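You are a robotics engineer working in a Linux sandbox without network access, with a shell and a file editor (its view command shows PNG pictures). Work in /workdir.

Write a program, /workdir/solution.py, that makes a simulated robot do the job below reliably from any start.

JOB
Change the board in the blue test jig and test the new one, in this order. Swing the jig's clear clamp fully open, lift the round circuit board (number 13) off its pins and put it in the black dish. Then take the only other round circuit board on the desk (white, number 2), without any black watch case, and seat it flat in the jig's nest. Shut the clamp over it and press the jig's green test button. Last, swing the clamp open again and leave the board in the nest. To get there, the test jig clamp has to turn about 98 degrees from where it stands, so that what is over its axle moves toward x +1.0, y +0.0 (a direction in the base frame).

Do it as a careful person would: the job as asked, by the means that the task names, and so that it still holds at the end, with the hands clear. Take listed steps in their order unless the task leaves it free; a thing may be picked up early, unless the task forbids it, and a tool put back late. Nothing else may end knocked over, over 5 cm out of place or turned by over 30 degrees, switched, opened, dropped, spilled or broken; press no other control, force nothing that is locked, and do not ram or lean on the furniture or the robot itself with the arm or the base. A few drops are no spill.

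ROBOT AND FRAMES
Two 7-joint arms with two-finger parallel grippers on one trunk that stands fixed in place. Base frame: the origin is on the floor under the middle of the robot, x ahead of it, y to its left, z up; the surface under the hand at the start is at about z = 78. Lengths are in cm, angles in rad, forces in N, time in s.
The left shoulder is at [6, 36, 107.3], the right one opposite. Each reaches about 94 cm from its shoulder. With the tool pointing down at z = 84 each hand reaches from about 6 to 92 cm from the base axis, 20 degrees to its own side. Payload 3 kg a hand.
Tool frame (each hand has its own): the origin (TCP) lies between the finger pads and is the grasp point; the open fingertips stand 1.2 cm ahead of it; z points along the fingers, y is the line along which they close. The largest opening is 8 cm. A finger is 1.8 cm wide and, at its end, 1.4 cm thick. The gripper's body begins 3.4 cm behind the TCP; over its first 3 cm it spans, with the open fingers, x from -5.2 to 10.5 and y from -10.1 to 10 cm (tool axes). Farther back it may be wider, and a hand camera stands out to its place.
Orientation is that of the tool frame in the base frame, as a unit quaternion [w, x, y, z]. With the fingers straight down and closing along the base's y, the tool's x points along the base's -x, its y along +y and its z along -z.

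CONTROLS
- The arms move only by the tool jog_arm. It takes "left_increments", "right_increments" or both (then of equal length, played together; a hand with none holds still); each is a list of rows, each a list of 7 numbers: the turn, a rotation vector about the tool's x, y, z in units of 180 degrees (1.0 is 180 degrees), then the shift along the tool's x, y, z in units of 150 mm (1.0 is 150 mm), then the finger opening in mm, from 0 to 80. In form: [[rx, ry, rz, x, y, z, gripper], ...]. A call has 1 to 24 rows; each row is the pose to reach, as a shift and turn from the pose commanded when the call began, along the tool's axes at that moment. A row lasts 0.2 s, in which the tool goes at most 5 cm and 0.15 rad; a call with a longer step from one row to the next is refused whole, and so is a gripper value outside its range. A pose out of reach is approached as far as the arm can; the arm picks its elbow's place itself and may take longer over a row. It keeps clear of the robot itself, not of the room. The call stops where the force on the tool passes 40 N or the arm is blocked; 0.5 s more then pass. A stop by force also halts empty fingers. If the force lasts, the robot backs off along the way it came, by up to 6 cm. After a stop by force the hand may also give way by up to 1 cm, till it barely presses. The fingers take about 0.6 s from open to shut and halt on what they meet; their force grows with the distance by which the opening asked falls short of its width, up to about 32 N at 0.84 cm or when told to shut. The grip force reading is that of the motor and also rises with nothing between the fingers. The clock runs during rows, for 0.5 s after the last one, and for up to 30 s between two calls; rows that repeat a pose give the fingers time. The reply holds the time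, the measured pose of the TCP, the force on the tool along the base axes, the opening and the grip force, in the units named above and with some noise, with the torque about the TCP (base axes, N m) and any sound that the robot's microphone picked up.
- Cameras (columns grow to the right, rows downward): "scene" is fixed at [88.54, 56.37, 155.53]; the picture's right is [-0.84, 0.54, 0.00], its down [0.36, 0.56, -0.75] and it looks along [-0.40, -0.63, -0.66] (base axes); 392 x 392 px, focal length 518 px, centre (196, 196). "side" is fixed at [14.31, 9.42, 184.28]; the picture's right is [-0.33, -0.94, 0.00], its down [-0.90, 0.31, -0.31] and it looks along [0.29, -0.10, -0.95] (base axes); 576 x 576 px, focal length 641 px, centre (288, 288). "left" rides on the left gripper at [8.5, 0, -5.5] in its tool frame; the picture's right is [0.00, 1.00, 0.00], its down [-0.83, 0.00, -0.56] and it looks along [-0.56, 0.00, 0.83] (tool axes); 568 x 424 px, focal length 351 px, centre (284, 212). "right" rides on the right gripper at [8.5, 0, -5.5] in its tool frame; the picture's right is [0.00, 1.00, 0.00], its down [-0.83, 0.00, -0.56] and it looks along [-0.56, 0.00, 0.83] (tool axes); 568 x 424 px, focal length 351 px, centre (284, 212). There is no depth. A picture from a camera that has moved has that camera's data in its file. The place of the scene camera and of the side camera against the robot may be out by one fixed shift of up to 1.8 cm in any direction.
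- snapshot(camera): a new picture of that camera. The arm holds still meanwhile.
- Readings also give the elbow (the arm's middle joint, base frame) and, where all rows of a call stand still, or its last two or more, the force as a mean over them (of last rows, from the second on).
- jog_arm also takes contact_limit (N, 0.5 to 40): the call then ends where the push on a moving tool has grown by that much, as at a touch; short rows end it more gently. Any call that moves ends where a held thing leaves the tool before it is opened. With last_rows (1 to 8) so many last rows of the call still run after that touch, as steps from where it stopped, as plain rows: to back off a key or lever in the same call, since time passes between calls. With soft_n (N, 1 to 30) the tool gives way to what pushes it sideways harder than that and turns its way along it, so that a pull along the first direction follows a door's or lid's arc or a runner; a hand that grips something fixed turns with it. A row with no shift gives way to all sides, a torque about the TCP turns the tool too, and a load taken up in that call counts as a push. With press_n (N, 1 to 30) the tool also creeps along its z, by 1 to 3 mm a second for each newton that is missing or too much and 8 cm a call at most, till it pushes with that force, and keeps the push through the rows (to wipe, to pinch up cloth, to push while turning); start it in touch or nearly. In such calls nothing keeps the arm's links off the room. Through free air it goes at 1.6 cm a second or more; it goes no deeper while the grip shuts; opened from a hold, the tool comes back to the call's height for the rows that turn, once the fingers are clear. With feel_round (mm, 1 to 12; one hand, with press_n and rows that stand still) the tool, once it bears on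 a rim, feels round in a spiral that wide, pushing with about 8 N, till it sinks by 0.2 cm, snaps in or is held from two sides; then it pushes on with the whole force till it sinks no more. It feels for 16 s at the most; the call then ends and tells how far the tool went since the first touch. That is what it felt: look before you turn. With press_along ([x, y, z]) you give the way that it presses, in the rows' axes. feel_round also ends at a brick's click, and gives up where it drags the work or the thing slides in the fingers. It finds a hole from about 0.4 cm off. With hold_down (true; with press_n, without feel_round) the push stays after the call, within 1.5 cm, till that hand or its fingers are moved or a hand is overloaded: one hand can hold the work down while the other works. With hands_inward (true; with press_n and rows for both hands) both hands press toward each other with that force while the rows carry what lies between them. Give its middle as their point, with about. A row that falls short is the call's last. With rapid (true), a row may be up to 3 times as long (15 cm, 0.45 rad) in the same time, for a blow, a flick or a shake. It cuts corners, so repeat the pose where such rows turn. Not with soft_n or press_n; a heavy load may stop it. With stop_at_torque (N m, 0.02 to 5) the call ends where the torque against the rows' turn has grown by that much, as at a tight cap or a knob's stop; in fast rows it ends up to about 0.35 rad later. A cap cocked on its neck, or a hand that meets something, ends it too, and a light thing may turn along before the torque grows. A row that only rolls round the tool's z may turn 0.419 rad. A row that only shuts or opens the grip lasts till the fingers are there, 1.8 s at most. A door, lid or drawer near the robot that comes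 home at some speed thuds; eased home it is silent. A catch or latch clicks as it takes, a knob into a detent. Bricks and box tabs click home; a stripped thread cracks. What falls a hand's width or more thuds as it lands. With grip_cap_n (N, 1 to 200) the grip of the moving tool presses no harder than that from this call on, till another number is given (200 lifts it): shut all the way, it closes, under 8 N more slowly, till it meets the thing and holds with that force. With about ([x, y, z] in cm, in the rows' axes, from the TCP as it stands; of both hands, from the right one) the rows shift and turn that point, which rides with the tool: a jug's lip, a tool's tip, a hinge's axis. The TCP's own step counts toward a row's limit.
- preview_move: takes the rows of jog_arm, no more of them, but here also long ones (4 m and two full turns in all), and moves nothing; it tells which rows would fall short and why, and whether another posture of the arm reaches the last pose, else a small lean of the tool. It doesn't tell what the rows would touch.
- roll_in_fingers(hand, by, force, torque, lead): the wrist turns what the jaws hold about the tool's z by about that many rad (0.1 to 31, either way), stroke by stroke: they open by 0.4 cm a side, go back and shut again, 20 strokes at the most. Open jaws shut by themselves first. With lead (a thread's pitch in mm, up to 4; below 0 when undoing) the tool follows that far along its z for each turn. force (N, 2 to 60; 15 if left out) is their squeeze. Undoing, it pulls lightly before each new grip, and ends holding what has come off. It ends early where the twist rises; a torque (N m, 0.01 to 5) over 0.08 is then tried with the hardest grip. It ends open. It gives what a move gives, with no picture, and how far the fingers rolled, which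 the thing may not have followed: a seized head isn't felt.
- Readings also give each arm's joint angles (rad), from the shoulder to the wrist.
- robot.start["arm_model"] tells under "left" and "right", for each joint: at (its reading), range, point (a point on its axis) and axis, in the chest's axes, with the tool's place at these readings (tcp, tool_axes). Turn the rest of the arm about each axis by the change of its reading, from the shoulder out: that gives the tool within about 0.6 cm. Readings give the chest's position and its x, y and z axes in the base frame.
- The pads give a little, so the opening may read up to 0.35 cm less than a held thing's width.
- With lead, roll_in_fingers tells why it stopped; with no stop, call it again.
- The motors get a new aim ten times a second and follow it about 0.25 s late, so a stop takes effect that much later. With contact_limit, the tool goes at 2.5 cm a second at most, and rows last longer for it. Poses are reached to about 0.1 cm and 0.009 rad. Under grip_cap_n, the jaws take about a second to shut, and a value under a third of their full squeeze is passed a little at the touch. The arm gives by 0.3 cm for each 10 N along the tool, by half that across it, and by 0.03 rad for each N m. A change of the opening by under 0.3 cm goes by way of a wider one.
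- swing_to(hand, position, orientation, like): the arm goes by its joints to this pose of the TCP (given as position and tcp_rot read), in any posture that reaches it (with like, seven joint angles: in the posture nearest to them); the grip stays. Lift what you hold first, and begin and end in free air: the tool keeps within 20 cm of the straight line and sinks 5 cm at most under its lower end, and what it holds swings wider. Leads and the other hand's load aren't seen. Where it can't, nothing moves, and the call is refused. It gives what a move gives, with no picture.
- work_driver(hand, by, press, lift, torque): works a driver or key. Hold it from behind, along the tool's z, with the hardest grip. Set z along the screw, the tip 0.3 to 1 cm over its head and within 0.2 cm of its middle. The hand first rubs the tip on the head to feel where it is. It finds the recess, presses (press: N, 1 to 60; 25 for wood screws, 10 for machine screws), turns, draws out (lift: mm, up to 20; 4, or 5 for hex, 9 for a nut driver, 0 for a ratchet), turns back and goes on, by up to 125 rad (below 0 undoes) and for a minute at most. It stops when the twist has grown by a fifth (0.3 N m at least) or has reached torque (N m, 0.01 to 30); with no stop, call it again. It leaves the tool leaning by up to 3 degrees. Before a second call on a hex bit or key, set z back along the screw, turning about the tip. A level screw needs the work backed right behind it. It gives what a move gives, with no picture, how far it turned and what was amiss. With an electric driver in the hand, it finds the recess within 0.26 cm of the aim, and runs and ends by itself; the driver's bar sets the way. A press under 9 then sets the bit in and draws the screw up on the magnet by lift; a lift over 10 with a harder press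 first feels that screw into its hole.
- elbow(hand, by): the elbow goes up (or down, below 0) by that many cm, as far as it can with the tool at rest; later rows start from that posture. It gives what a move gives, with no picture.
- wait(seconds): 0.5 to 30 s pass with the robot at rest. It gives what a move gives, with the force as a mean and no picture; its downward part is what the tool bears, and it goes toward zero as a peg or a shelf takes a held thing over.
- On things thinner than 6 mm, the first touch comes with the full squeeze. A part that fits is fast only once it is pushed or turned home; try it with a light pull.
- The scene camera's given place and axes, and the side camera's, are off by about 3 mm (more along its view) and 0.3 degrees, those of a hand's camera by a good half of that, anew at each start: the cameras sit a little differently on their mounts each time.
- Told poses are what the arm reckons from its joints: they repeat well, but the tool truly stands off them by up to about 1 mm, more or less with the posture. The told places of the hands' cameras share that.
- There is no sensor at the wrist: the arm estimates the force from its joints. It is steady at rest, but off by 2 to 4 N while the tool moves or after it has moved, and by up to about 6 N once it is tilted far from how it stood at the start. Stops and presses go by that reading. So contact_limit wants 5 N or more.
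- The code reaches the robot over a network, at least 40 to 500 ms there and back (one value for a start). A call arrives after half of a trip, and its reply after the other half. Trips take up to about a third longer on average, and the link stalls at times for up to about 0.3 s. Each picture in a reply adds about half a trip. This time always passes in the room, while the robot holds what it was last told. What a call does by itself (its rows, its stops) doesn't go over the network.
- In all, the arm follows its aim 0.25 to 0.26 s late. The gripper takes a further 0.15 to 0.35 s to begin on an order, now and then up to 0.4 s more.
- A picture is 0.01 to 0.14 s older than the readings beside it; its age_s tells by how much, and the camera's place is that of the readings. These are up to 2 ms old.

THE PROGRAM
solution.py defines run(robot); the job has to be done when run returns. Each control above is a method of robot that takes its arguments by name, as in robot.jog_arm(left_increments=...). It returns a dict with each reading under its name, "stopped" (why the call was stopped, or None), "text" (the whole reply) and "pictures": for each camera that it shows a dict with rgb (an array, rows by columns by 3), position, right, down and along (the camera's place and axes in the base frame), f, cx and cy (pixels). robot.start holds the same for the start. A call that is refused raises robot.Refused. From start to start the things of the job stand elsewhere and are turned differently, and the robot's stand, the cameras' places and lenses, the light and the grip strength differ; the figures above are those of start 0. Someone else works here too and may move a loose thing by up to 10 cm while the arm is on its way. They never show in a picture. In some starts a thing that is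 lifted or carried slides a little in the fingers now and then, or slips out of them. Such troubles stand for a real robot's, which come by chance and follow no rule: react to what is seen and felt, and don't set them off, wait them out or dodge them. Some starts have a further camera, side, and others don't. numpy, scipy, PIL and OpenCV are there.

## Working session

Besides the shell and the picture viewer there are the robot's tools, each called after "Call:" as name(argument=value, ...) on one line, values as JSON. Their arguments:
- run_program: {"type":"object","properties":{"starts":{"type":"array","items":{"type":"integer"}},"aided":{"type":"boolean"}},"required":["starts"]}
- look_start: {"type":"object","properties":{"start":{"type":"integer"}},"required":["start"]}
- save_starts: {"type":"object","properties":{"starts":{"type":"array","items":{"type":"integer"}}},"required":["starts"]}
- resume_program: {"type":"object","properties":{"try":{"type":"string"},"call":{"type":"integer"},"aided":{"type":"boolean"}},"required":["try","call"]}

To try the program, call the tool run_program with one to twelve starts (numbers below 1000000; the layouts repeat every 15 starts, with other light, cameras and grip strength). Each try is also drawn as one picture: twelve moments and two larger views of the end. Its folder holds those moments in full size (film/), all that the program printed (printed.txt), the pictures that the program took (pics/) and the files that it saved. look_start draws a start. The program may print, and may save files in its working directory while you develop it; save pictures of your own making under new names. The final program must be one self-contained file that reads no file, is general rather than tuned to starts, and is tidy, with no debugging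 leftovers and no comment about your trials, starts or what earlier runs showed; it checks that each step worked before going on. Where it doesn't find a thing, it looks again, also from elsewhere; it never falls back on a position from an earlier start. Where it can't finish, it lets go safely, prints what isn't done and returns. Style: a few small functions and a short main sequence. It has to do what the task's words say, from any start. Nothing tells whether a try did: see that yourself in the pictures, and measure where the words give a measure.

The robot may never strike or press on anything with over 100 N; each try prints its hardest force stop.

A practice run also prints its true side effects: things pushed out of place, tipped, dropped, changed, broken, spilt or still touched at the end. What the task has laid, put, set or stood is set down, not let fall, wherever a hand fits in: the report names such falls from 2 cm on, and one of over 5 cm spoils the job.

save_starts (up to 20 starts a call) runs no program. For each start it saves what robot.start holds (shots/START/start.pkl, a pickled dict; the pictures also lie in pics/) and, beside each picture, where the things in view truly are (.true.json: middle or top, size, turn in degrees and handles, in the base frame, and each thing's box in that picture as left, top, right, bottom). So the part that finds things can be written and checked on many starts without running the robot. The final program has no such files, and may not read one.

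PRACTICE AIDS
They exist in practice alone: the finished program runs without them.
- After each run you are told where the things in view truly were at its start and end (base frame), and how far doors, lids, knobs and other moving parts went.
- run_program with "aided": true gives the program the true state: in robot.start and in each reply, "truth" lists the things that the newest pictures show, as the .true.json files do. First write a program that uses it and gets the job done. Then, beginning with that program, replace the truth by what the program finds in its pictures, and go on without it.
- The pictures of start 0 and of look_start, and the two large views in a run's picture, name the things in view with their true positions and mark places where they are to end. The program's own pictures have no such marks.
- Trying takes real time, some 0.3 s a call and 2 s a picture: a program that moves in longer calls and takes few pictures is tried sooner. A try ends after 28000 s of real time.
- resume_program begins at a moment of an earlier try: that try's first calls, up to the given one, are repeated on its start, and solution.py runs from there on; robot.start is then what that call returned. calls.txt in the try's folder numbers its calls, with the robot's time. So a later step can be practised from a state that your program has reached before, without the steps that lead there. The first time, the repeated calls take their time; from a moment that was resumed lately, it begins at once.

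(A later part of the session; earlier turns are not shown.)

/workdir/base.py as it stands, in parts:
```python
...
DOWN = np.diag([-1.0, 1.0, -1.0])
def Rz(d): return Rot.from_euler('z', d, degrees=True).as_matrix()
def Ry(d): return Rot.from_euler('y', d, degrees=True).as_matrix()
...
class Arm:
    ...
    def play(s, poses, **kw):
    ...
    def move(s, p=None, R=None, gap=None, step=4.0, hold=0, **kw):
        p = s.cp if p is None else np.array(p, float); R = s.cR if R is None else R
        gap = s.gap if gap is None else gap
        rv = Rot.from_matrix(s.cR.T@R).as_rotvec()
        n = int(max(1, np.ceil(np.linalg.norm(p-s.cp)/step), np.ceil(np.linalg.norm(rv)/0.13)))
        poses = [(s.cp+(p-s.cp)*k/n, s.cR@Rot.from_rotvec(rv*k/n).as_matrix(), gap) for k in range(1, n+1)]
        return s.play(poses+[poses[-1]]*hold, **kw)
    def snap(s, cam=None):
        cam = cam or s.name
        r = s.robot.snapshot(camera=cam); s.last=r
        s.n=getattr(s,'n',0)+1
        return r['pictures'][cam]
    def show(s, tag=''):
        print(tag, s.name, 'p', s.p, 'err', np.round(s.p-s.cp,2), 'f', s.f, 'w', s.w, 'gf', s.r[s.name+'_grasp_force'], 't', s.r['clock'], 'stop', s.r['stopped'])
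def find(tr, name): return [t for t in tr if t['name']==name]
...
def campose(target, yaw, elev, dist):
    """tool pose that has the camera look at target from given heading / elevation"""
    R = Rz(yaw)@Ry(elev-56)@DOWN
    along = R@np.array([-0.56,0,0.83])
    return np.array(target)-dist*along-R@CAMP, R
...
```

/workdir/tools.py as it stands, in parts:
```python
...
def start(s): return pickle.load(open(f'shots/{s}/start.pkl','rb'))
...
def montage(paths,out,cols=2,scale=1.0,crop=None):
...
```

View /workdir/pics/a.png

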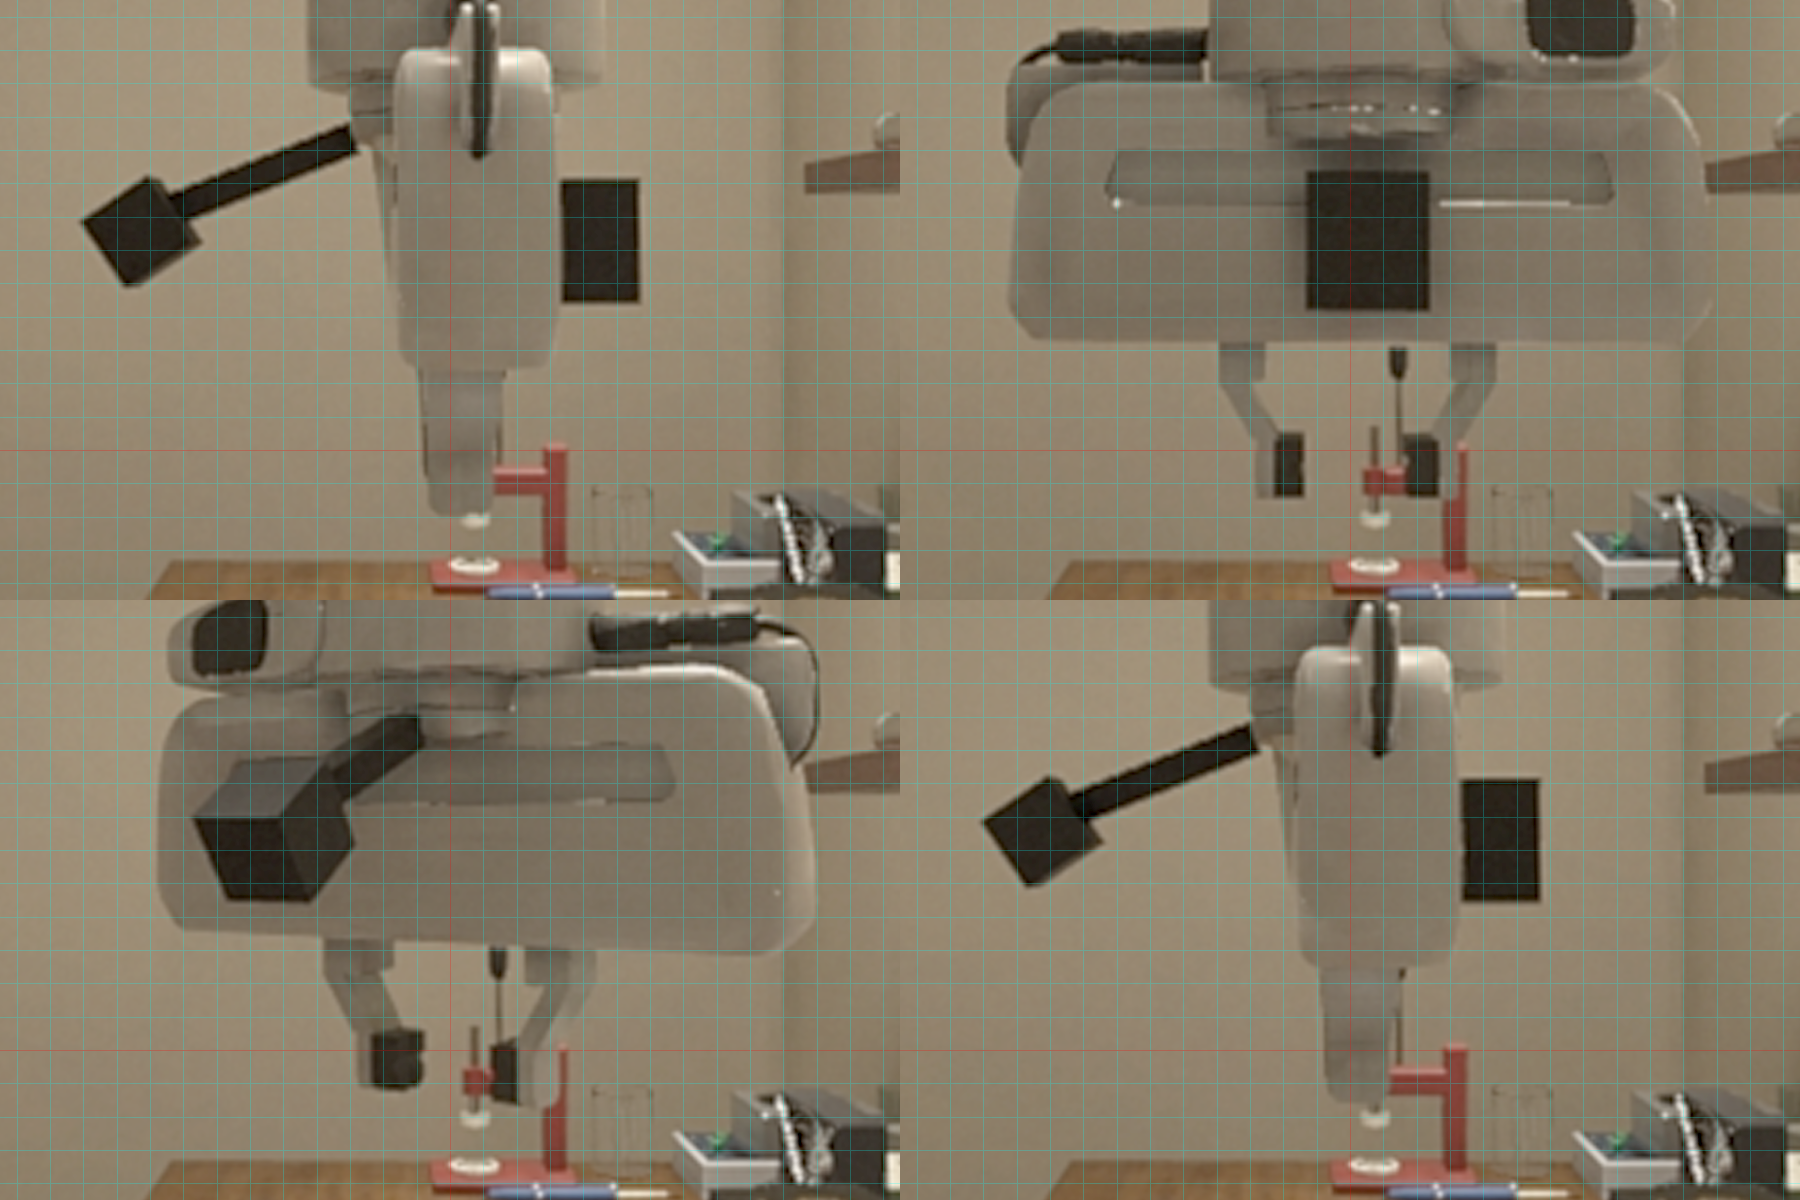

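View /workdir/pics/b.png

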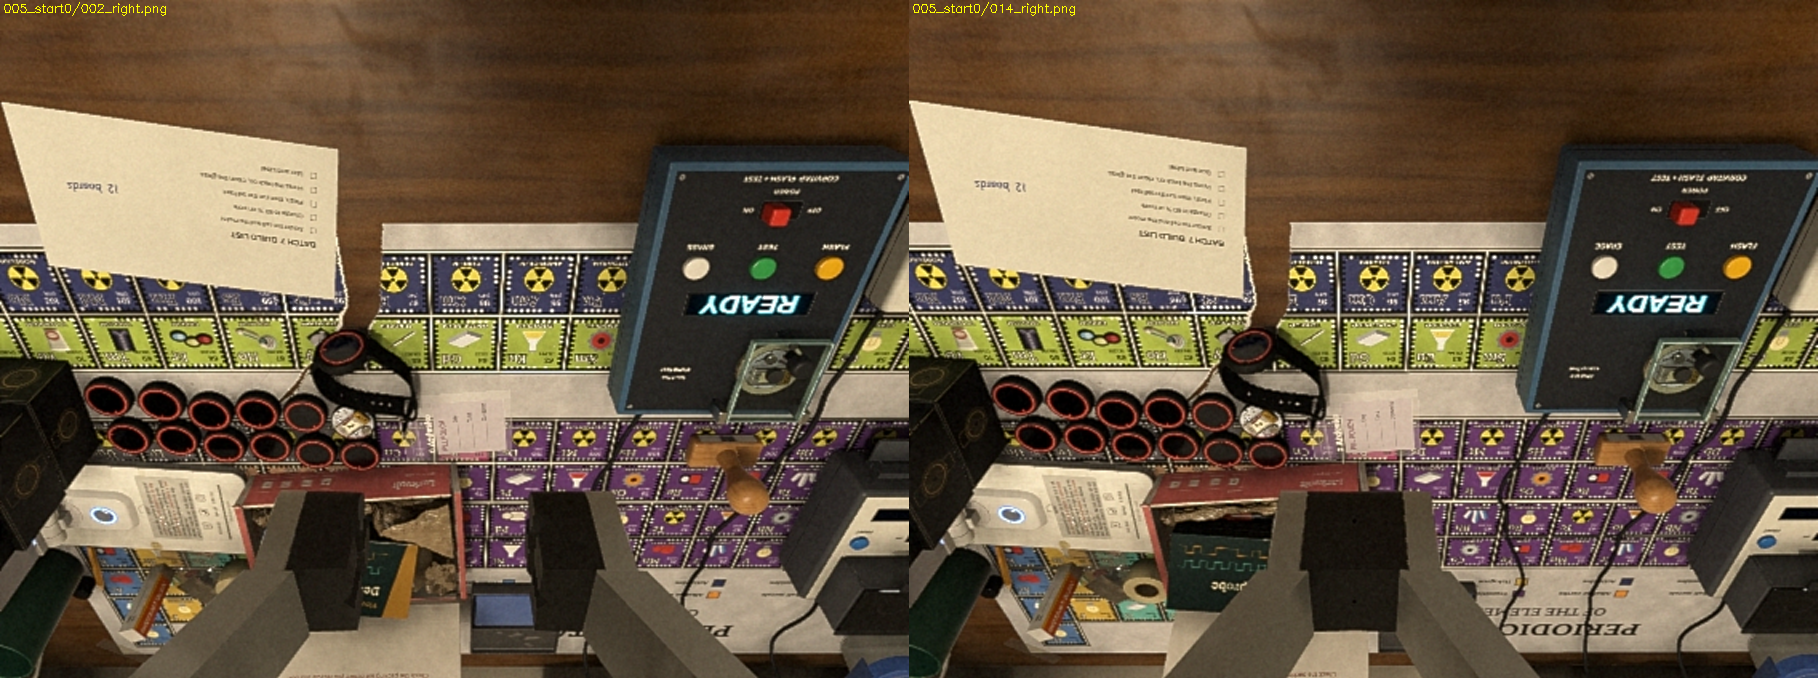

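```bash
cd /workdir; cat > kin.py <<'E'
from base import *
from tools import start
from scipy.optimize import least_squares
M=start(0)['arm_model']
def fk(hand,q):
    m=M[hand]; R=np.eye(3); t=np.zeros(3)
    for a,p,d in zip(m['axis'],m['point'],np.array(q)-m['at']):
        a=np.array(a)/np.linalg.norm(a); Q=Rot.from_rotvec(a*d).as_matrix(); p=np.array(p)
        t=t+R@(p-Q@p); R=R@Q
    return R@m['tcp']+t+[0,0,107.3], R@np.array(m['tool_axes']).T
def ik(hand,p,R,q0=None):
    m=M[hand]; rg=np.array(m['range']); q0=np.array(m['at']) if q0 is None else q0
    def f(q):
        P,Q=fk(hand,q); return np.r_[P-p,30*Rot.from_matrix(Q@R.T).as_rotvec(),0.02*(q-q0)]
    r=least_squares(f,q0,bounds=(rg[:,0],rg[:,1])); return r.x,np.linalg.norm(r.fun[:6])
if __name__=='__main__':
    for hand,p in [('right',[66.7,21.5,83.6]),('right',[71.7,16.5,83.6]),('right',[71.7,21.5,83.6]),('right',[66.7,16.5,83.6]),('right',[71.7,16.5,92]),('left',[74.6,-10.7,80.6]),('left',[79.6,-15.7,80.6])]:
        for yaw in (0,20) if hand=='right' else (-43,):
            for lean in (0,15,20,25):
                q,e=ik(hand,np.array(p),Rz(yaw)@Ry(-lean)@DOWN); print(hand,p,yaw,lean,round(e,2),np.round(q,2))
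    for lean in (0,-15,-30,-40):
        q,e=ik('left',np.array([78,16.5,89.2]),Ry(-lean)@DOWN); print(lean,round(e,2),np.round(q,2))
E
python3 kin.py
cat > e1.py <<'E'
def run(robot):
    L, Rr = Arm(robot,'left'), Arm(robot,'right')
    P=np.array([70.3,11.5,83.6]); K=np.array([-6,0,1.7])
    def pose(a):
        R=Ry(-15+0.35*a)@DOWN
        return P+Ry(a)@K-R[:,2]*0.55, R
    def tr(tag):
        print(tag,[ (t['now']) for t in find(L.r['truth'],'test jig clamp')],[t['centre'] for t in find(L.r['truth'],'test jig')]); L.show()
    p,R=pose(0)
    L.move(p+[0,0,5],R,gap=35,hold=1); L.snap()
    L.move(p,R,step=1,hold=2); tr('down')
    L.move(gap=0,hold=2,grip_cap_n=10); tr('grip'); L.snap()
    for a0 in range(0,100,20):
        L.play([pose(a)+(0,) for a in np.arange(a0+2.5,a0+20.1,2.5)]); tr(a0+20); print(L.r['text'][-200:] if 'sound' in L.r['text'] else '')
    L.snap()
    L.move(gap=35,hold=2); tr('open')
    L.move(L.cp+[0,0,6]); tr('up')
    J=np.array([66.7,11.5,82.3])
    p,R=campose(J,0,90,20); L.move(p,R,hold=2); L.snap(); tr('look')
    p,R=campose(J,0,50,16); L.move(p,R,hold=2); L.snap(); tr('look')
E
cat base.py e1.py > solution.py
```

```text
right [66.7, 21.5, 83.6] 0 0 2.43 [ 0.76  1.36  0.    0.47 -0.    1.27  0.76]
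right [66.7, 21.5, 83.6] 0 15 0.0 [ 0.81  1.25 -0.05  0.72 -0.17  0.99  0.88]
right [66.7, 21.5, 83.6] 0 20 0.0 [ 0.84  1.17 -0.09  0.89 -0.22  0.85  0.95]
right [66.7, 21.5, 83.6] 0 25 0.0 [ 0.88  1.13 -0.15  0.99 -0.28  0.74  1.02]
right [66.7, 21.5, 83.6] 20 0 2.43 [ 0.76  1.36  0.    0.47 -0.    1.27  0.41]
right [66.7, 21.5, 83.6] 20 15 0.0 [ 0.76  1.17  0.03  0.88 -0.17  0.86  0.52]
right [66.7, 21.5, 83.6] 20 20 0.0 [ 0.78  1.11 -0.    1.02 -0.22  0.7   0.57]
right [66.7, 21.5, 83.6] 20 25 0.0 [ 0.81  1.07 -0.05  1.13 -0.26  0.56  0.63]
right [71.7, 16.5, 83.6] 0 0 2.84 [ 0.67  1.36  0.    0.47 -0.    1.26  0.67]
right [71.7, 16.5, 83.6] 0 15 0.0 [ 0.72  1.28 -0.05  0.67 -0.15  1.    0.78]
right [71.7, 16.5, 83.6] 0 20 0.0 [ 0.75  1.19 -0.09  0.87 -0.2   0.83  0.85]
right [71.7, 16.5, 83.6] 0 25 0.0 [ 0.79  1.14 -0.14  0.99 -0.25  0.71  0.92]
right [71.7, 16.5, 83.6] 20 0 2.84 [ 0.67  1.36  0.    0.47 -0.    1.26  0.33]
right [71.7, 16.5, 83.6] 20 15 0.0 [ 0.67  1.2   0.03  0.83 -0.15  0.87  0.41]
right [71.7, 16.5, 83.6] 20 20 0.0 [ 0.68  1.13  0.01  0.99 -0.19  0.7   0.46]
right [71.7, 16.5, 83.6] 20 25 0.0 [ 0.71  1.09 -0.03  1.1  -0.23  0.55  0.52]
right [71.7, 21.5, 83.6] 0 0 5.53 [ 0.72  1.37  0.    0.47 -0.    1.21  0.72]
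right [71.7, 21.5, 83.6] 0 15 2.56 [ 0.8   1.4  -0.18  0.47 -0.    1.05  0.79]
right [71.7, 21.5, 83.6] 0 20 1.67 [ 0.83  1.41 -0.25  0.47 -0.    1.    0.82]
right [71.7, 21.5, 83.6] 0 25 0.86 [ 0.86  1.43 -0.33  0.47 -0.    0.94  0.86]
right [71.7, 21.5, 83.6] 20 0 5.53 [ 0.72  1.37  0.    0.47 -0.    1.21  0.37]
right [71.7, 21.5, 83.6] 20 15 1.82 [ 0.76  1.4  -0.1   0.47 -0.    1.    0.41]
right [71.7, 21.5, 83.6] 20 20 0.7 [ 0.78  1.42 -0.14  0.47 -0.    0.93  0.43]
right [71.7, 21.5, 83.6] 20 25 0.0 [ 0.76  1.32 -0.04  0.66 -0.19  0.76  0.51]
right [66.7, 16.5, 83.6] 0 0 0.0 [ 0.69  1.24  0.05  0.69 -0.05  1.22  0.73]
right [66.7, 16.5, 83.6] 0 15 0.0 [ 0.77  1.02 -0.05  1.14 -0.19  0.79  0.87]
right [66.7, 16.5, 83.6] 0 20 0.0 [ 0.81  0.99 -0.1   1.23 -0.25  0.69  0.94]
right [66.7, 16.5, 83.6] 0 25 0.0 [ 0.87  0.98 -0.17  1.29 -0.3   0.59  1.02]
right [66.7, 16.5, 83.6] 20 0 0.0 [ 0.68  1.24  0.08  0.68 -0.08  1.22  0.39]
right [66.7, 16.5, 83.6] 20 15 0.0 [ 0.7   0.99  0.04  1.21 -0.2   0.7   0.5 ]
right [66.7, 16.5, 83.6] 20 20 0.0 [ 0.72  0.96 -0.    1.3  -0.24  0.56  0.55]
right [66.7, 16.5, 83.6] 20 25 0.0 [ 0.77  0.94 -0.06  1.38 -0.27  0.43  0.61]
right [71.7, 16.5, 92] 0 0 2.91 [ 0.67  1.25  0.    0.47 -0.    1.37  0.68]
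right [71.7, 16.5, 92] 0 15 0.0 [ 0.72  1.14 -0.03  0.71 -0.16  1.1   0.77]
right [71.7, 16.5, 92] 0 20 0.0 [ 0.74  1.05 -0.06  0.9  -0.22  0.94  0.83]
right [71.7, 16.5, 92] 0 25 0.0 [ 0.78  1.   -0.11  1.03 -0.28  0.81  0.89]
right [71.7, 16.5, 92] 20 0 2.91 [ 0.67  1.25  0.    0.47 -0.    1.37  0.33]
right [71.7, 16.5, 92] 20 15 0.0 [ 0.66  1.06  0.05  0.86 -0.16  0.97  0.41]
right [71.7, 16.5, 92] 20 20 0.0 [ 0.67  0.99  0.04  1.03 -0.2   0.8   0.45]
right [71.7, 16.5, 92] 20 25 0.0 [ 0.69  0.94  0.    1.15 -0.24  0.65  0.5 ]
left [74.6, -10.7, 80.6] -43 0 2.08 [ 0.6   1.4   0.01  0.47 -0.01  1.24 -0.15]
left [74.6, -10.7, 80.6] -43 15 0.0 [ 0.51  1.18  0.14  0.96 -0.12  0.75 -0.13]
left [74.6, -10.7, 80.6] -43 20 0.0 [ 0.49  1.13  0.16  1.09 -0.12  0.59 -0.13]
left [74.6, -10.7, 80.6] -43 25 0.0 [ 0.47  1.1   0.17  1.19 -0.13  0.43 -0.13]
left [79.6, -15.7, 80.6] -43 0 7.95 [ 0.61  1.41  0.01  0.47 -0.01  1.13 -0.14]
left [79.6, -15.7, 80.6] -43 15 4.2 [ 0.59  1.45  0.04  0.47 -0.01  0.91 -0.15]
left [79.6, -15.7, 80.6] -43 20 3.1 [ 0.59  1.46  0.06  0.47 -0.01  0.83 -0.16]
left [79.6, -15.7, 80.6] -43 25 2.1 [ 0.58  1.48  0.08  0.47 -0.    0.74 -0.18]
0 0.0 [ 0.23  0.82  0.05  1.3  -0.05  1.02  0.29]
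-15 0.0 [0.22 1.12 0.07 0.72 0.   1.56 0.26]
-30 4.1 [ 0.19  1.26  0.15  0.47 -0.01  1.84  0.27]
-40 7.11 [ 0.16  1.27  0.2   0.47 -0.01  1.95  0.29]
```

Call:
run_program(starts=[0], aided=true)

```text
start 0: the program ran to its end; ended at 32 s after 17 calls; force stops 0; side effects: none; picture: runs/006_start0/film.png
truly, at the start (base frame, cm): test jig clamp middle [66.7, 11.5, 83.7], turned to 0.0 degrees (shut 0.0, open 100.0); circuit board middle [66.7, 11.5, 82.5], turned -90.0 degrees; parts dish middle [30.3, -4.6, 79.2], turned 9.0 degrees; circuit board middle [74.6, -20.7, 79.5], turned -90.0 degrees; test jig nest top [66.7, 11.5, 82.0], turned -90.0 degrees; test jig test button middle [58.4, 8.5, 82.1], slid to -0.0 (shut 0.0, open 0.2); charger power switch middle [53.7, 39.9, 81.7], slid to 0.0 (shut 0.0, open 1.2); charger middle [56.5, 31.5, 79.7], turned -90.0 degrees; wristwatch middle [67.1, -20.2, 80.2], turned -90.0 degrees; test jig flash button middle [58.4, 12.9, 82.1], slid to -0.0 (shut 0.0, open 0.2); first part of the stud strap middle [68.2, -16.7, 79.6], turned to -0.3 degrees (shut -40.0, open 40.0); first part of the holed strap middle [69.4, -22.8, 79.6], turned to 0.3 degrees (shut -40.0, open 40.0); twin-tip probe middle [68.0, 34.9, 78.6], turned -90.0 degrees; second part of the stud strap middle [70.2, -15.5, 79.1], turned to -0.1 degrees (shut -40.0, open 40.0); second part of the holed strap middle [71.4, -21.8, 79.2], turned to 0.4 degrees (shut -40.0, open 40.0); third part of the holed strap middle [72.6, -19.7, 79.0], turned to 0.1 degrees (shut -40.0, open 40.0)
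truly, at the end (base frame, cm): test jig clamp middle [71.1, 11.4, 87.1], turned to 100.0 degrees (shut 0.0, open 100.0); circuit board middle [66.7, 11.4, 82.5], turned -90.0 degrees; parts dish middle [30.3, -4.6, 79.2], turned 9.0 degrees; circuit board middle [74.6, -20.7, 79.5], turned -90.0 degrees; test jig nest top [66.7, 11.4, 82.0], turned -90.0 degrees; test jig test button middle [58.4, 8.5, 82.1], slid to -0.0 (shut 0.0, open 0.2); test jig middle [61.5, 8.5, 80.9], turned -90.0 degrees; test jig flash button middle [58.4, 12.9, 82.1], slid to -0.0 (shut 0.0, open 0.2); test jig erase button middle [58.4, 4.1, 82.1], slid to -0.0 (shut 0.0, open 0.2); test jig power switch middle [54.5, 7.9, 82.7], slid to 1.2 (shut 0.0, open 1.2); rubber stamp middle [78.5, 12.5, 81.9], turned -90.0 degrees; label printer print button middle [85.5, 24.9, 83.6], slid to -0.0 (shut 0.0, open 0.2); charger middle [56.5, 31.5, 79.7], turned -90.0 degrees; charger cord middle [90.5, 17.3, 78.6]; label printer power switch middle [85.0, 31.0, 84.2], slid to 0.0 (shut 0.0, open 1.2); pill pouch middle [76.5, -11.8, 78.0], its own corners [[72.1, -7.1, 78.0], [73.0, -17.1, 78.0], [81.0, -16.4, 78.0], [80.1, -6.4, 78.0]], 100% lying open
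truly, parts that move: test jig clamp turns from 0 (shut) to 100 (open) degrees: 0 at the start, 0 to 100 on the way, 100 at the end; test jig test button slides from 0 (shut) to 2 (open) mm: -0 at the start, -0 to -0 on the way, -0 at the end; charger power switch slides from 0 (shut) to 12 (open) mm: 0 at the start, 0 to 0 on the way, 0 at the end; test jig flash button slides from 0 (shut) to 2 (open) mm: -0 at the start, -0 to -0 on the way, -0 at the end; first part of the stud strap turns from -40 (shut) to 40 (open) degrees: -0.3 at the start, -0.3 to -0.3 on the way, -0.3 at the end; first part of the holed strap turns from -40 (shut) to 40 (open) degrees: 0.3 at the start, 0.3 to 0.3 on the way, 0.3 at the end; second part of the stud strap turns from -40 (shut) to 40 (open) degrees: -0.1 at the start, -0.1 to -0.1 on the way, -0.1 at the end; second part of the holed strap turns from -40 (shut) to 40 (open) degrees: 0.4 at the start, 0.4 to 0.4 on the way, 0.4 at the end
down [0.0] [[61.5, 8.5, 80.9]]
 left p [64.11 11.46 85.82] err [-0.05 -0.04 -0.01] f [-3.  -0.4 -0.8] w 3.5 gf 0.0 t 5.6 stop None
grip [-0.0] [[61.5, 8.5, 80.9]]
 left p [64.15 11.58 85.82] err [-0.01  0.08 -0.01] f [-3.6  2.7 -0.2] w 1.54 gf 8.5 t 8.9 stop None
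20 [20.3] [[61.5, 8.5, 80.9]]
 left p [65.08 11.57 87.86] err [-0.09  0.07  0.07] f [-5.1  2.5 -1.5] w 1.54 gf 9.1 t 12.0 stop None

40 [40.8] [[61.5, 8.5, 80.9]]
 left p [66.71 11.58 89.44] err [-0.08  0.08  0.13] f [-5.7  3.8  0.8] w 1.54 gf 8.4 t 14.5 stop None

60 [61.8] [[61.5, 8.5, 80.9]]
 left p [68.81 11.57 90.41] err [-0.02  0.07  0.22] f [-5.1  3.6  1.3] w 1.54 gf 8.6 t 17.0 stop None

80 [82.0] [[61.5, 8.5, 80.9]]
 left p [71.07 11.56 90.59] err [0.01 0.06 0.25] f [-2.3  2.6  4.1] w 1.54 gf 8.7 t 19.5 stop None

100 [100.0] [[61.5, 8.5, 80.9]]
 left p [73.08 11.57 90.09] err [-0.12  0.07  0.36] f [-7.8  1.5  4.4] w 1.54 gf 9.1 t 22.0 stop None

open [100.0] [[61.5, 8.5, 80.9]]
 left p [73.07 11.58 90.09] err [-0.13  0.08  0.36] f [-1.2 -2.5 -2.5] w 3.54 gf 0.0 t 24.9 stop None
up [100.0] [[61.5, 8.5, 80.9]]
 left p [73.19 11.48 95.78] err [-0.01 -0.02  0.05] f [-0.4 -0.7 -1.5] w 3.54 gf 0.1 t 26.2 stop None
look [100.0] [[61.5, 8.5, 80.9]]
 left p [71.77 11.5  94.22] err [1.1  0.   1.21] f [-1.5 -1.5 -3.6] w 3.54 gf 0.2 t 27.5 stop None
look [100.0] [[61.5, 8.5, 80.9]]
 left p [66.82 11.5  90.66] err [1.39 0.   0.67] f [-2.   0.1 -1. ] w 3.54 gf 0.2 t 30.8 stop None
```

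```bash
cd /workdir; cat runs/006_start0/calls.txt; python3 -c "
from tools import *
import glob
montage(sorted(glob.glob('runs/006_start0/pics/*_left.png'))[1:],'pics/a.png',3,1.15)"
```

```text
1 2.7 s jog_arm
2 3.1 s snapshot
3 5.6 s jog_arm
4 8.9 s jog_arm
5 9.3 s snapshot
6 12.0 s jog_arm
7 14.5 s jog_arm
8 17.0 s jog_arm
9 19.5 s jog_arm
10 22.0 s jog_arm
11 22.4 s snapshot
12 24.9 s jog_arm
13 26.2 s jog_arm
14 27.5 s jog_arm
15 27.8 s snapshot
16 30.8 s jog_arm
17 31.2 s snapshot
```

View /workdir/pics/a.png

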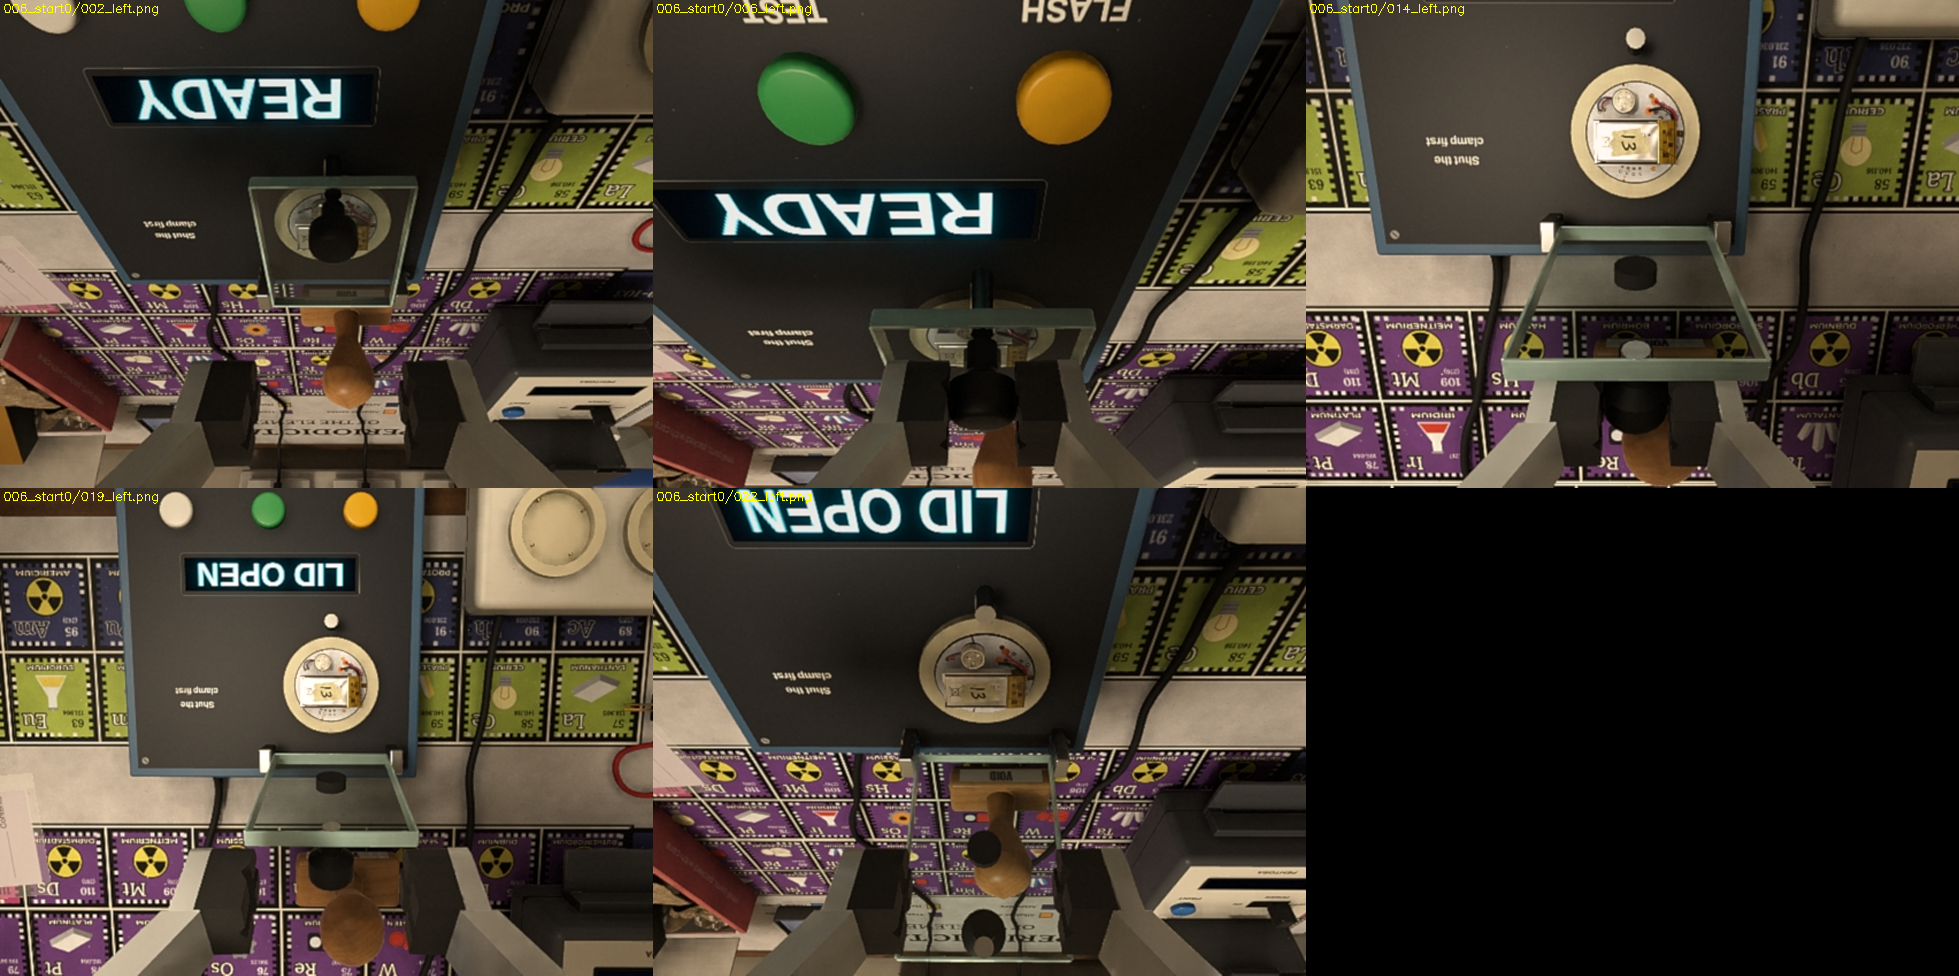

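```bash
cd /workdir; cat >> base.py <<'E'
KNOWN=None
def extra(r):
    return [l for l in r['text'].split('\n') if not l.startswith(('clock','left_','right_','chest','left joints','right joints'))]
def tip_pose(P,yaw,lean):
    """pose with the lowest edge of the fingertips at P's height, pads' end centred over P"""
    R=Rz(yaw)@Ry(-lean)@DOWN
    a=np.radians(lean)
    return np.array(P,float)-R[:,2]*1.2+[0,0,0.9*abs(np.sin(a))],R
def boards(A): return [(t['centre'],t['yaw'],t['tilt'],t['foot_top_z']) for t in find(A.r['truth'],'circuit board')]
E
cat > e1.py <<'E'
def run(robot):
    L = Arm(robot,'left')
    N=np.array([66.7,11.45,82.3])
    L.move([64,11.5,97],Ry(-18)@DOWN,gap=40,hold=1)
    p,R=tip_pose(N+[0.3,0,0],0,18)
    L.move(p+[-1,0,5],R,hold=1); L.snap()
    L.move(p+[0,0,1.5],R,hold=2); L.show(); L.snap()
    L.move(p+[0,0,-1],R,step=0.15,contact_limit=6); L.show('touch'); print(extra(L.r), 'tip z', L.p[2]-p[2]+82.3)
    L.snap()
    for h in (0.7,0.55,0.4,0.25,0.1):
        L.move(p+[0,0,h],R,gap=40,hold=2); L.show(h)
        L.move(gap=0,hold=3,grip_cap_n=10); L.show('  grip'); print('  tip',round(L.p[2]-p[2]+82.3,2),boards(L))
        L.move(gap=40,hold=2)
    L.move(gap=0,hold=3,grip_cap_n=15); L.snap()
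    L.move(p+[0,0,2],step=0.4,hold=1); L.show('lift'); print(boards(L)); L.snap()
    L.move(p+[-3,0,8],hold=1); L.show('lift'); print(boards(L)); L.snap()
    p,R=campose(N,0,75,18); L.move(p,R,hold=2); L.snap(); L.show('look'); print(extra(L.r))
E
cat base.py e1.py > solution.py
```

```text
(no output)
```

Call:
resume_program(try="006_start0", call=13, aided=true)

```text
start 0: the program ran to its end; ended at 80 s after 30 calls; force stops 0; side effects: new board is still touched; picture: runs/007_start0/film.png
truly, at the start (base frame, cm): test jig clamp middle [66.7, 11.5, 83.7], turned to 0.0 degrees (shut 0.0, open 100.0); circuit board middle [66.7, 11.5, 82.5], turned -90.0 degrees; parts dish middle [30.3, -4.6, 79.2], turned 9.0 degrees; circuit board middle [74.6, -20.7, 79.5], turned -90.0 degrees; test jig nest top [66.7, 11.5, 82.0], turned -90.0 degrees; test jig test button middle [58.4, 8.5, 82.1], slid to -0.0 (shut 0.0, open 0.2); charger power switch middle [53.7, 39.9, 81.7], slid to 0.0 (shut 0.0, open 1.2); charger middle [56.5, 31.5, 79.7], turned -90.0 degrees; wristwatch middle [67.1, -20.2, 80.2], turned -90.0 degrees; test jig flash button middle [58.4, 12.9, 82.1], slid to -0.0 (shut 0.0, open 0.2); first part of the stud strap middle [68.2, -16.7, 79.6], turned to -0.3 degrees (shut -40.0, open 40.0); first part of the holed strap middle [69.4, -22.8, 79.6], turned to 0.3 degrees (shut -40.0, open 40.0); twin-tip probe middle [68.0, 34.9, 78.6], turned -90.0 degrees; second part of the stud strap middle [70.2, -15.5, 79.1], turned to -0.1 degrees (shut -40.0, open 40.0); second part of the holed strap middle [71.4, -21.8, 79.2], turned to 0.4 degrees (shut -40.0, open 40.0); third part of the holed strap middle [72.6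, -19.7, 79.0], turned to 0.1 degrees (shut -40.0, open 40.0)
truly, at the end (base frame, cm): test jig clamp middle [71.1, 11.4, 87.1], turned to 100.0 degrees (shut 0.0, open 100.0); circuit board middle [67.5, 11.3, 90.5], turned -90.0 degrees; parts dish middle [30.3, -4.6, 79.2], turned 9.0 degrees; circuit board middle [74.6, -20.7, 79.5], turned -90.0 degrees; test jig nest top [66.7, 11.4, 82.0], turned -90.0 degrees; test jig test button middle [58.4, 8.5, 82.1], slid to -0.0 (shut 0.0, open 0.2); test jig middle [61.5, 8.4, 80.9], turned -90.0 degrees; test jig flash button middle [58.4, 12.9, 82.1], slid to -0.0 (shut 0.0, open 0.2); rubber stamp middle [78.5, 12.5, 81.9], turned -90.0 degrees; test jig erase button middle [58.4, 4.1, 82.1], slid to -0.0 (shut 0.0, open 0.2); test jig power switch middle [54.5, 7.9, 82.7], slid to 1.2 (shut 0.0, open 1.2); label printer print button middle [85.5, 24.9, 83.6], slid to -0.0 (shut 0.0, open 0.2); charger middle [56.5, 31.5, 79.7], turned -90.0 degrees; charger cord middle [90.5, 17.3, 78.6]; label printer power switch middle [85.0, 31.0, 84.2], slid to 0.0 (shut 0.0, open 1.2); label printer middle [85.6, 28.5, 82.5], turned -90.0 degrees
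truly, parts that move: test jig clamp turns from 0 (shut) to 100 (open) degrees: 0 at the start, 0 to 100 on the way, 100 at the end; test jig test button slides from 0 (shut) to 2 (open) mm: -0 at the start, -0 to -0 on the way, -0 at the end; charger power switch slides from 0 (shut) to 12 (open) mm: 0 at the start, 0 to 0 on the way, 0 at the end; test jig flash button slides from 0 (shut) to 2 (open) mm: -0 at the start, -0 to -0 on the way, -0 at the end; first part of the stud strap turns from -40 (shut) to 40 (open) degrees: -0.3 at the start, -0.3 to -0.3 on the way, -0.3 at the end; first part of the holed strap turns from -40 (shut) to 40 (open) degrees: 0.3 at the start, 0.3 to 0.3 on the way, 0.3 at the end; second part of the stud strap turns from -40 (shut) to 40 (open) degrees: -0.1 at the start, -0.1 to -0.1 on the way, -0.1 at the end; second part of the holed strap turns from -40 (shut) to 40 (open) degrees: 0.4 at the start, 0.4 to 0.4 on the way, 0.4 at the end
.   0.8 -1.1] w 4.05 gf 0.1 t 36.4 stop stopped in row 13 (left hand): the force on the tool changed by as much as was asked; the commanded pose now lies on the row's line, as far along as the tool got
["stopped in row 13 (left hand): the force on the tool changed by as much as was asked; the commanded pose now lies on the row's line, as far along as the tool got"] tip z 82.45061688550837
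0.7 left p [66.54 11.45 84.44] err [-0.09  0.    0.02] f [-1.7 -0.7 -1.5] w 4.05 gf 0.1 t 38.5 stop None
  grip left p [66.54 11.46 84.43] err [-0.09  0.01  0.01] f [-0.9 -0.8 -1.1] w 0.0 gf 13.2 t 42.5 stop None
  tip 83.01 [([66.7, 11.4, 82.5], -90.0, 0, [82.1, 82.9]), ([74.6, -20.7, 79.5], -90.0, 0, [79.1, 79.9])]
0.55 left p [66.54 11.44 84.23] err [-0.09 -0.01 -0.04] f [-2.8 -1.4 -0.3] w 4.0 gf 0.0 t 45.9 stop None
  grip left p [66.54 11.45 84.23] err [-0.09  0.   -0.04] f [-2.6 -0.9 -0.6] w 2.83 gf 7.6 t 48.8 stop None
  tip 82.81 [([66.7, 11.4, 82.6], -89.0, 2, [82.1, 83.1]), ([74.6, -20.7, 79.5], -90.0, 0, [79.1, 79.9])]
0.4 left p [66.56 11.47 84.15] err [-0.07  0.02  0.03] f [-2.3 -1.7 -0.3] w 4.03 gf 0.1 t 51.9 stop None
  grip left p [66.56 11.48 84.14] err [-0.07  0.03  0.02] f [-2.5 -1.9  0. ] w 2.83 gf 7.9 t 54.6 stop None
  tip 82.72 [([66.7, 11.4, 82.6], -90.0, 1, [82.2, 83.0]), ([74.6, -20.7, 79.5], -90.0, 0, [79.1, 79.9])]
0.25 left p [66.55 11.47 83.98] err [-0.08  0.02  0.01] f [-3.2 -2.1 -0.9] w 4.03 gf 0.1 t 57.8 stop None
  grip left p [66.55 11.48 83.97] err [-0.08  0.03  0.  ] f [-3.7 -1.9 -0.9] w 2.83 gf 9.4 t 60.5 stop None
  tip 82.55 [([66.7, 11.4, 82.6], -90.0, 1, [82.1, 83.0]), ([74.6, -20.7, 79.5], -90.0, 0, [79.1, 79.9])]
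0.1 left p [66.55 11.48 83.89] err [-0.08  0.03  0.07] f [-2.5 -2.3  1.2] w 4.03 gf 0.1 t 63.9 stop None
  grip left p [66.52 11.53 83.89] err [-0.11  0.08  0.07] f [-2.1  0.6  1. ] w 2.83 gf 8.0 t 66.6 stop None
  tip 82.47 [([66.7, 11.4, 82.5], -90.0, 1, [82.0, 82.9]), ([74.6, -20.7, 79.5], -90.0, 0, [79.1, 79.9])]
lift left p [66.56 11.51 85.76] err [-0.07  0.06  0.04] f [ 0.6 -0.9 -2.4] w 2.81 gf 15.8 t 73.9 stop None
[([66.7, 11.4, 84.3], -89.0, 1, [83.9, 84.8]), ([74.6, -20.7, 79.5], -90.0, 0, [79.1, 79.9])]
lift left p [63.49 11.44 91.65] err [-0.14 -0.01 -0.07] f [ 0.1  0.  -1.1] w 2.81 gf 15.4 t 76.0 stop None
[([63.7, 11.3, 90.3], -89.0, 1, [89.8, 90.7]), ([74.6, -20.7, 79.5], -90.0, 0, [79.1, 79.9])]
look left p [68.17 11.43 91.75] err [-0.11 -0.02  0.01] f [-1.9 -0.3 -1. ] w 2.81 gf 14.9 t 78.9 stop None
[]
```

```bash
cd /workdir; head -5 runs/007_start0/printed.txt; tail -22 runs/007_start0/calls.txt | tr '\n' ';'; python3 -c "
from tools import *
import glob
fs=sorted(glob.glob('runs/007_start0/pics/*_left.png'))[-6:]
montage(fs,'pics/a.png',3,1.15)
montage(fs[-3:],'pics/b.png',2,3,(134,60,434,380))"
```

```text
 left p [66.63 11.44 85.17] err [ 0.   -0.01 -0.05] f [-3.2 -1.1 -2.5] w 4.05 gf 0.0 t 32.3 stop None
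STOP stopped in row 13 (left hand): the force on the tool changed by as much as was asked; the commanded pose now lies on the row's line, as far along as the tool got
touch left p [66.69 11.38 83.87] err [0. 0. 0.] f [-2.   0.8 -1.1] w 4.05 gf 0.1 t 36.4 stop stopped in row 13 (left hand): the force on the tool changed by as much as was asked; the commanded pose now lies on the row's line, as far along as the tool got
["stopped in row 13 (left hand): the force on the tool changed by as much as was asked; the commanded pose now lies on the row's line, as far along as the tool got"] tip z 82.45061688550837
0.7 left p [66.54 11.45 84.44] err [-0.09  0.    0.02] f [-1.7 -0.7 -1.5] w 4.05 gf 0.1 t 38.5 stop None
22 42.5 s jog_arm;23 44.4 s jog_arm;24 45.9 s jog_arm;25 48.8 s jog_arm;26 50.4 s jog_arm;27 51.9 s jog_arm;28 54.6 s jog_arm;29 56.3 s jog_arm;30 57.8 s jog_arm;31 60.5 s jog_arm;32 62.5 s jog_arm;33 63.9 s jog_arm;34 66.6 s jog_arm;35 68.5 s jog_arm;36 71.2 s jog_arm;37 71.6 s snapshot;38 73.9 s jog_arm;39 74.3 s snapshot;40 76.0 s jog_arm;41 76.4 s snapshot;42 78.9 s jog_arm;43 79.3 s snapshot;
```

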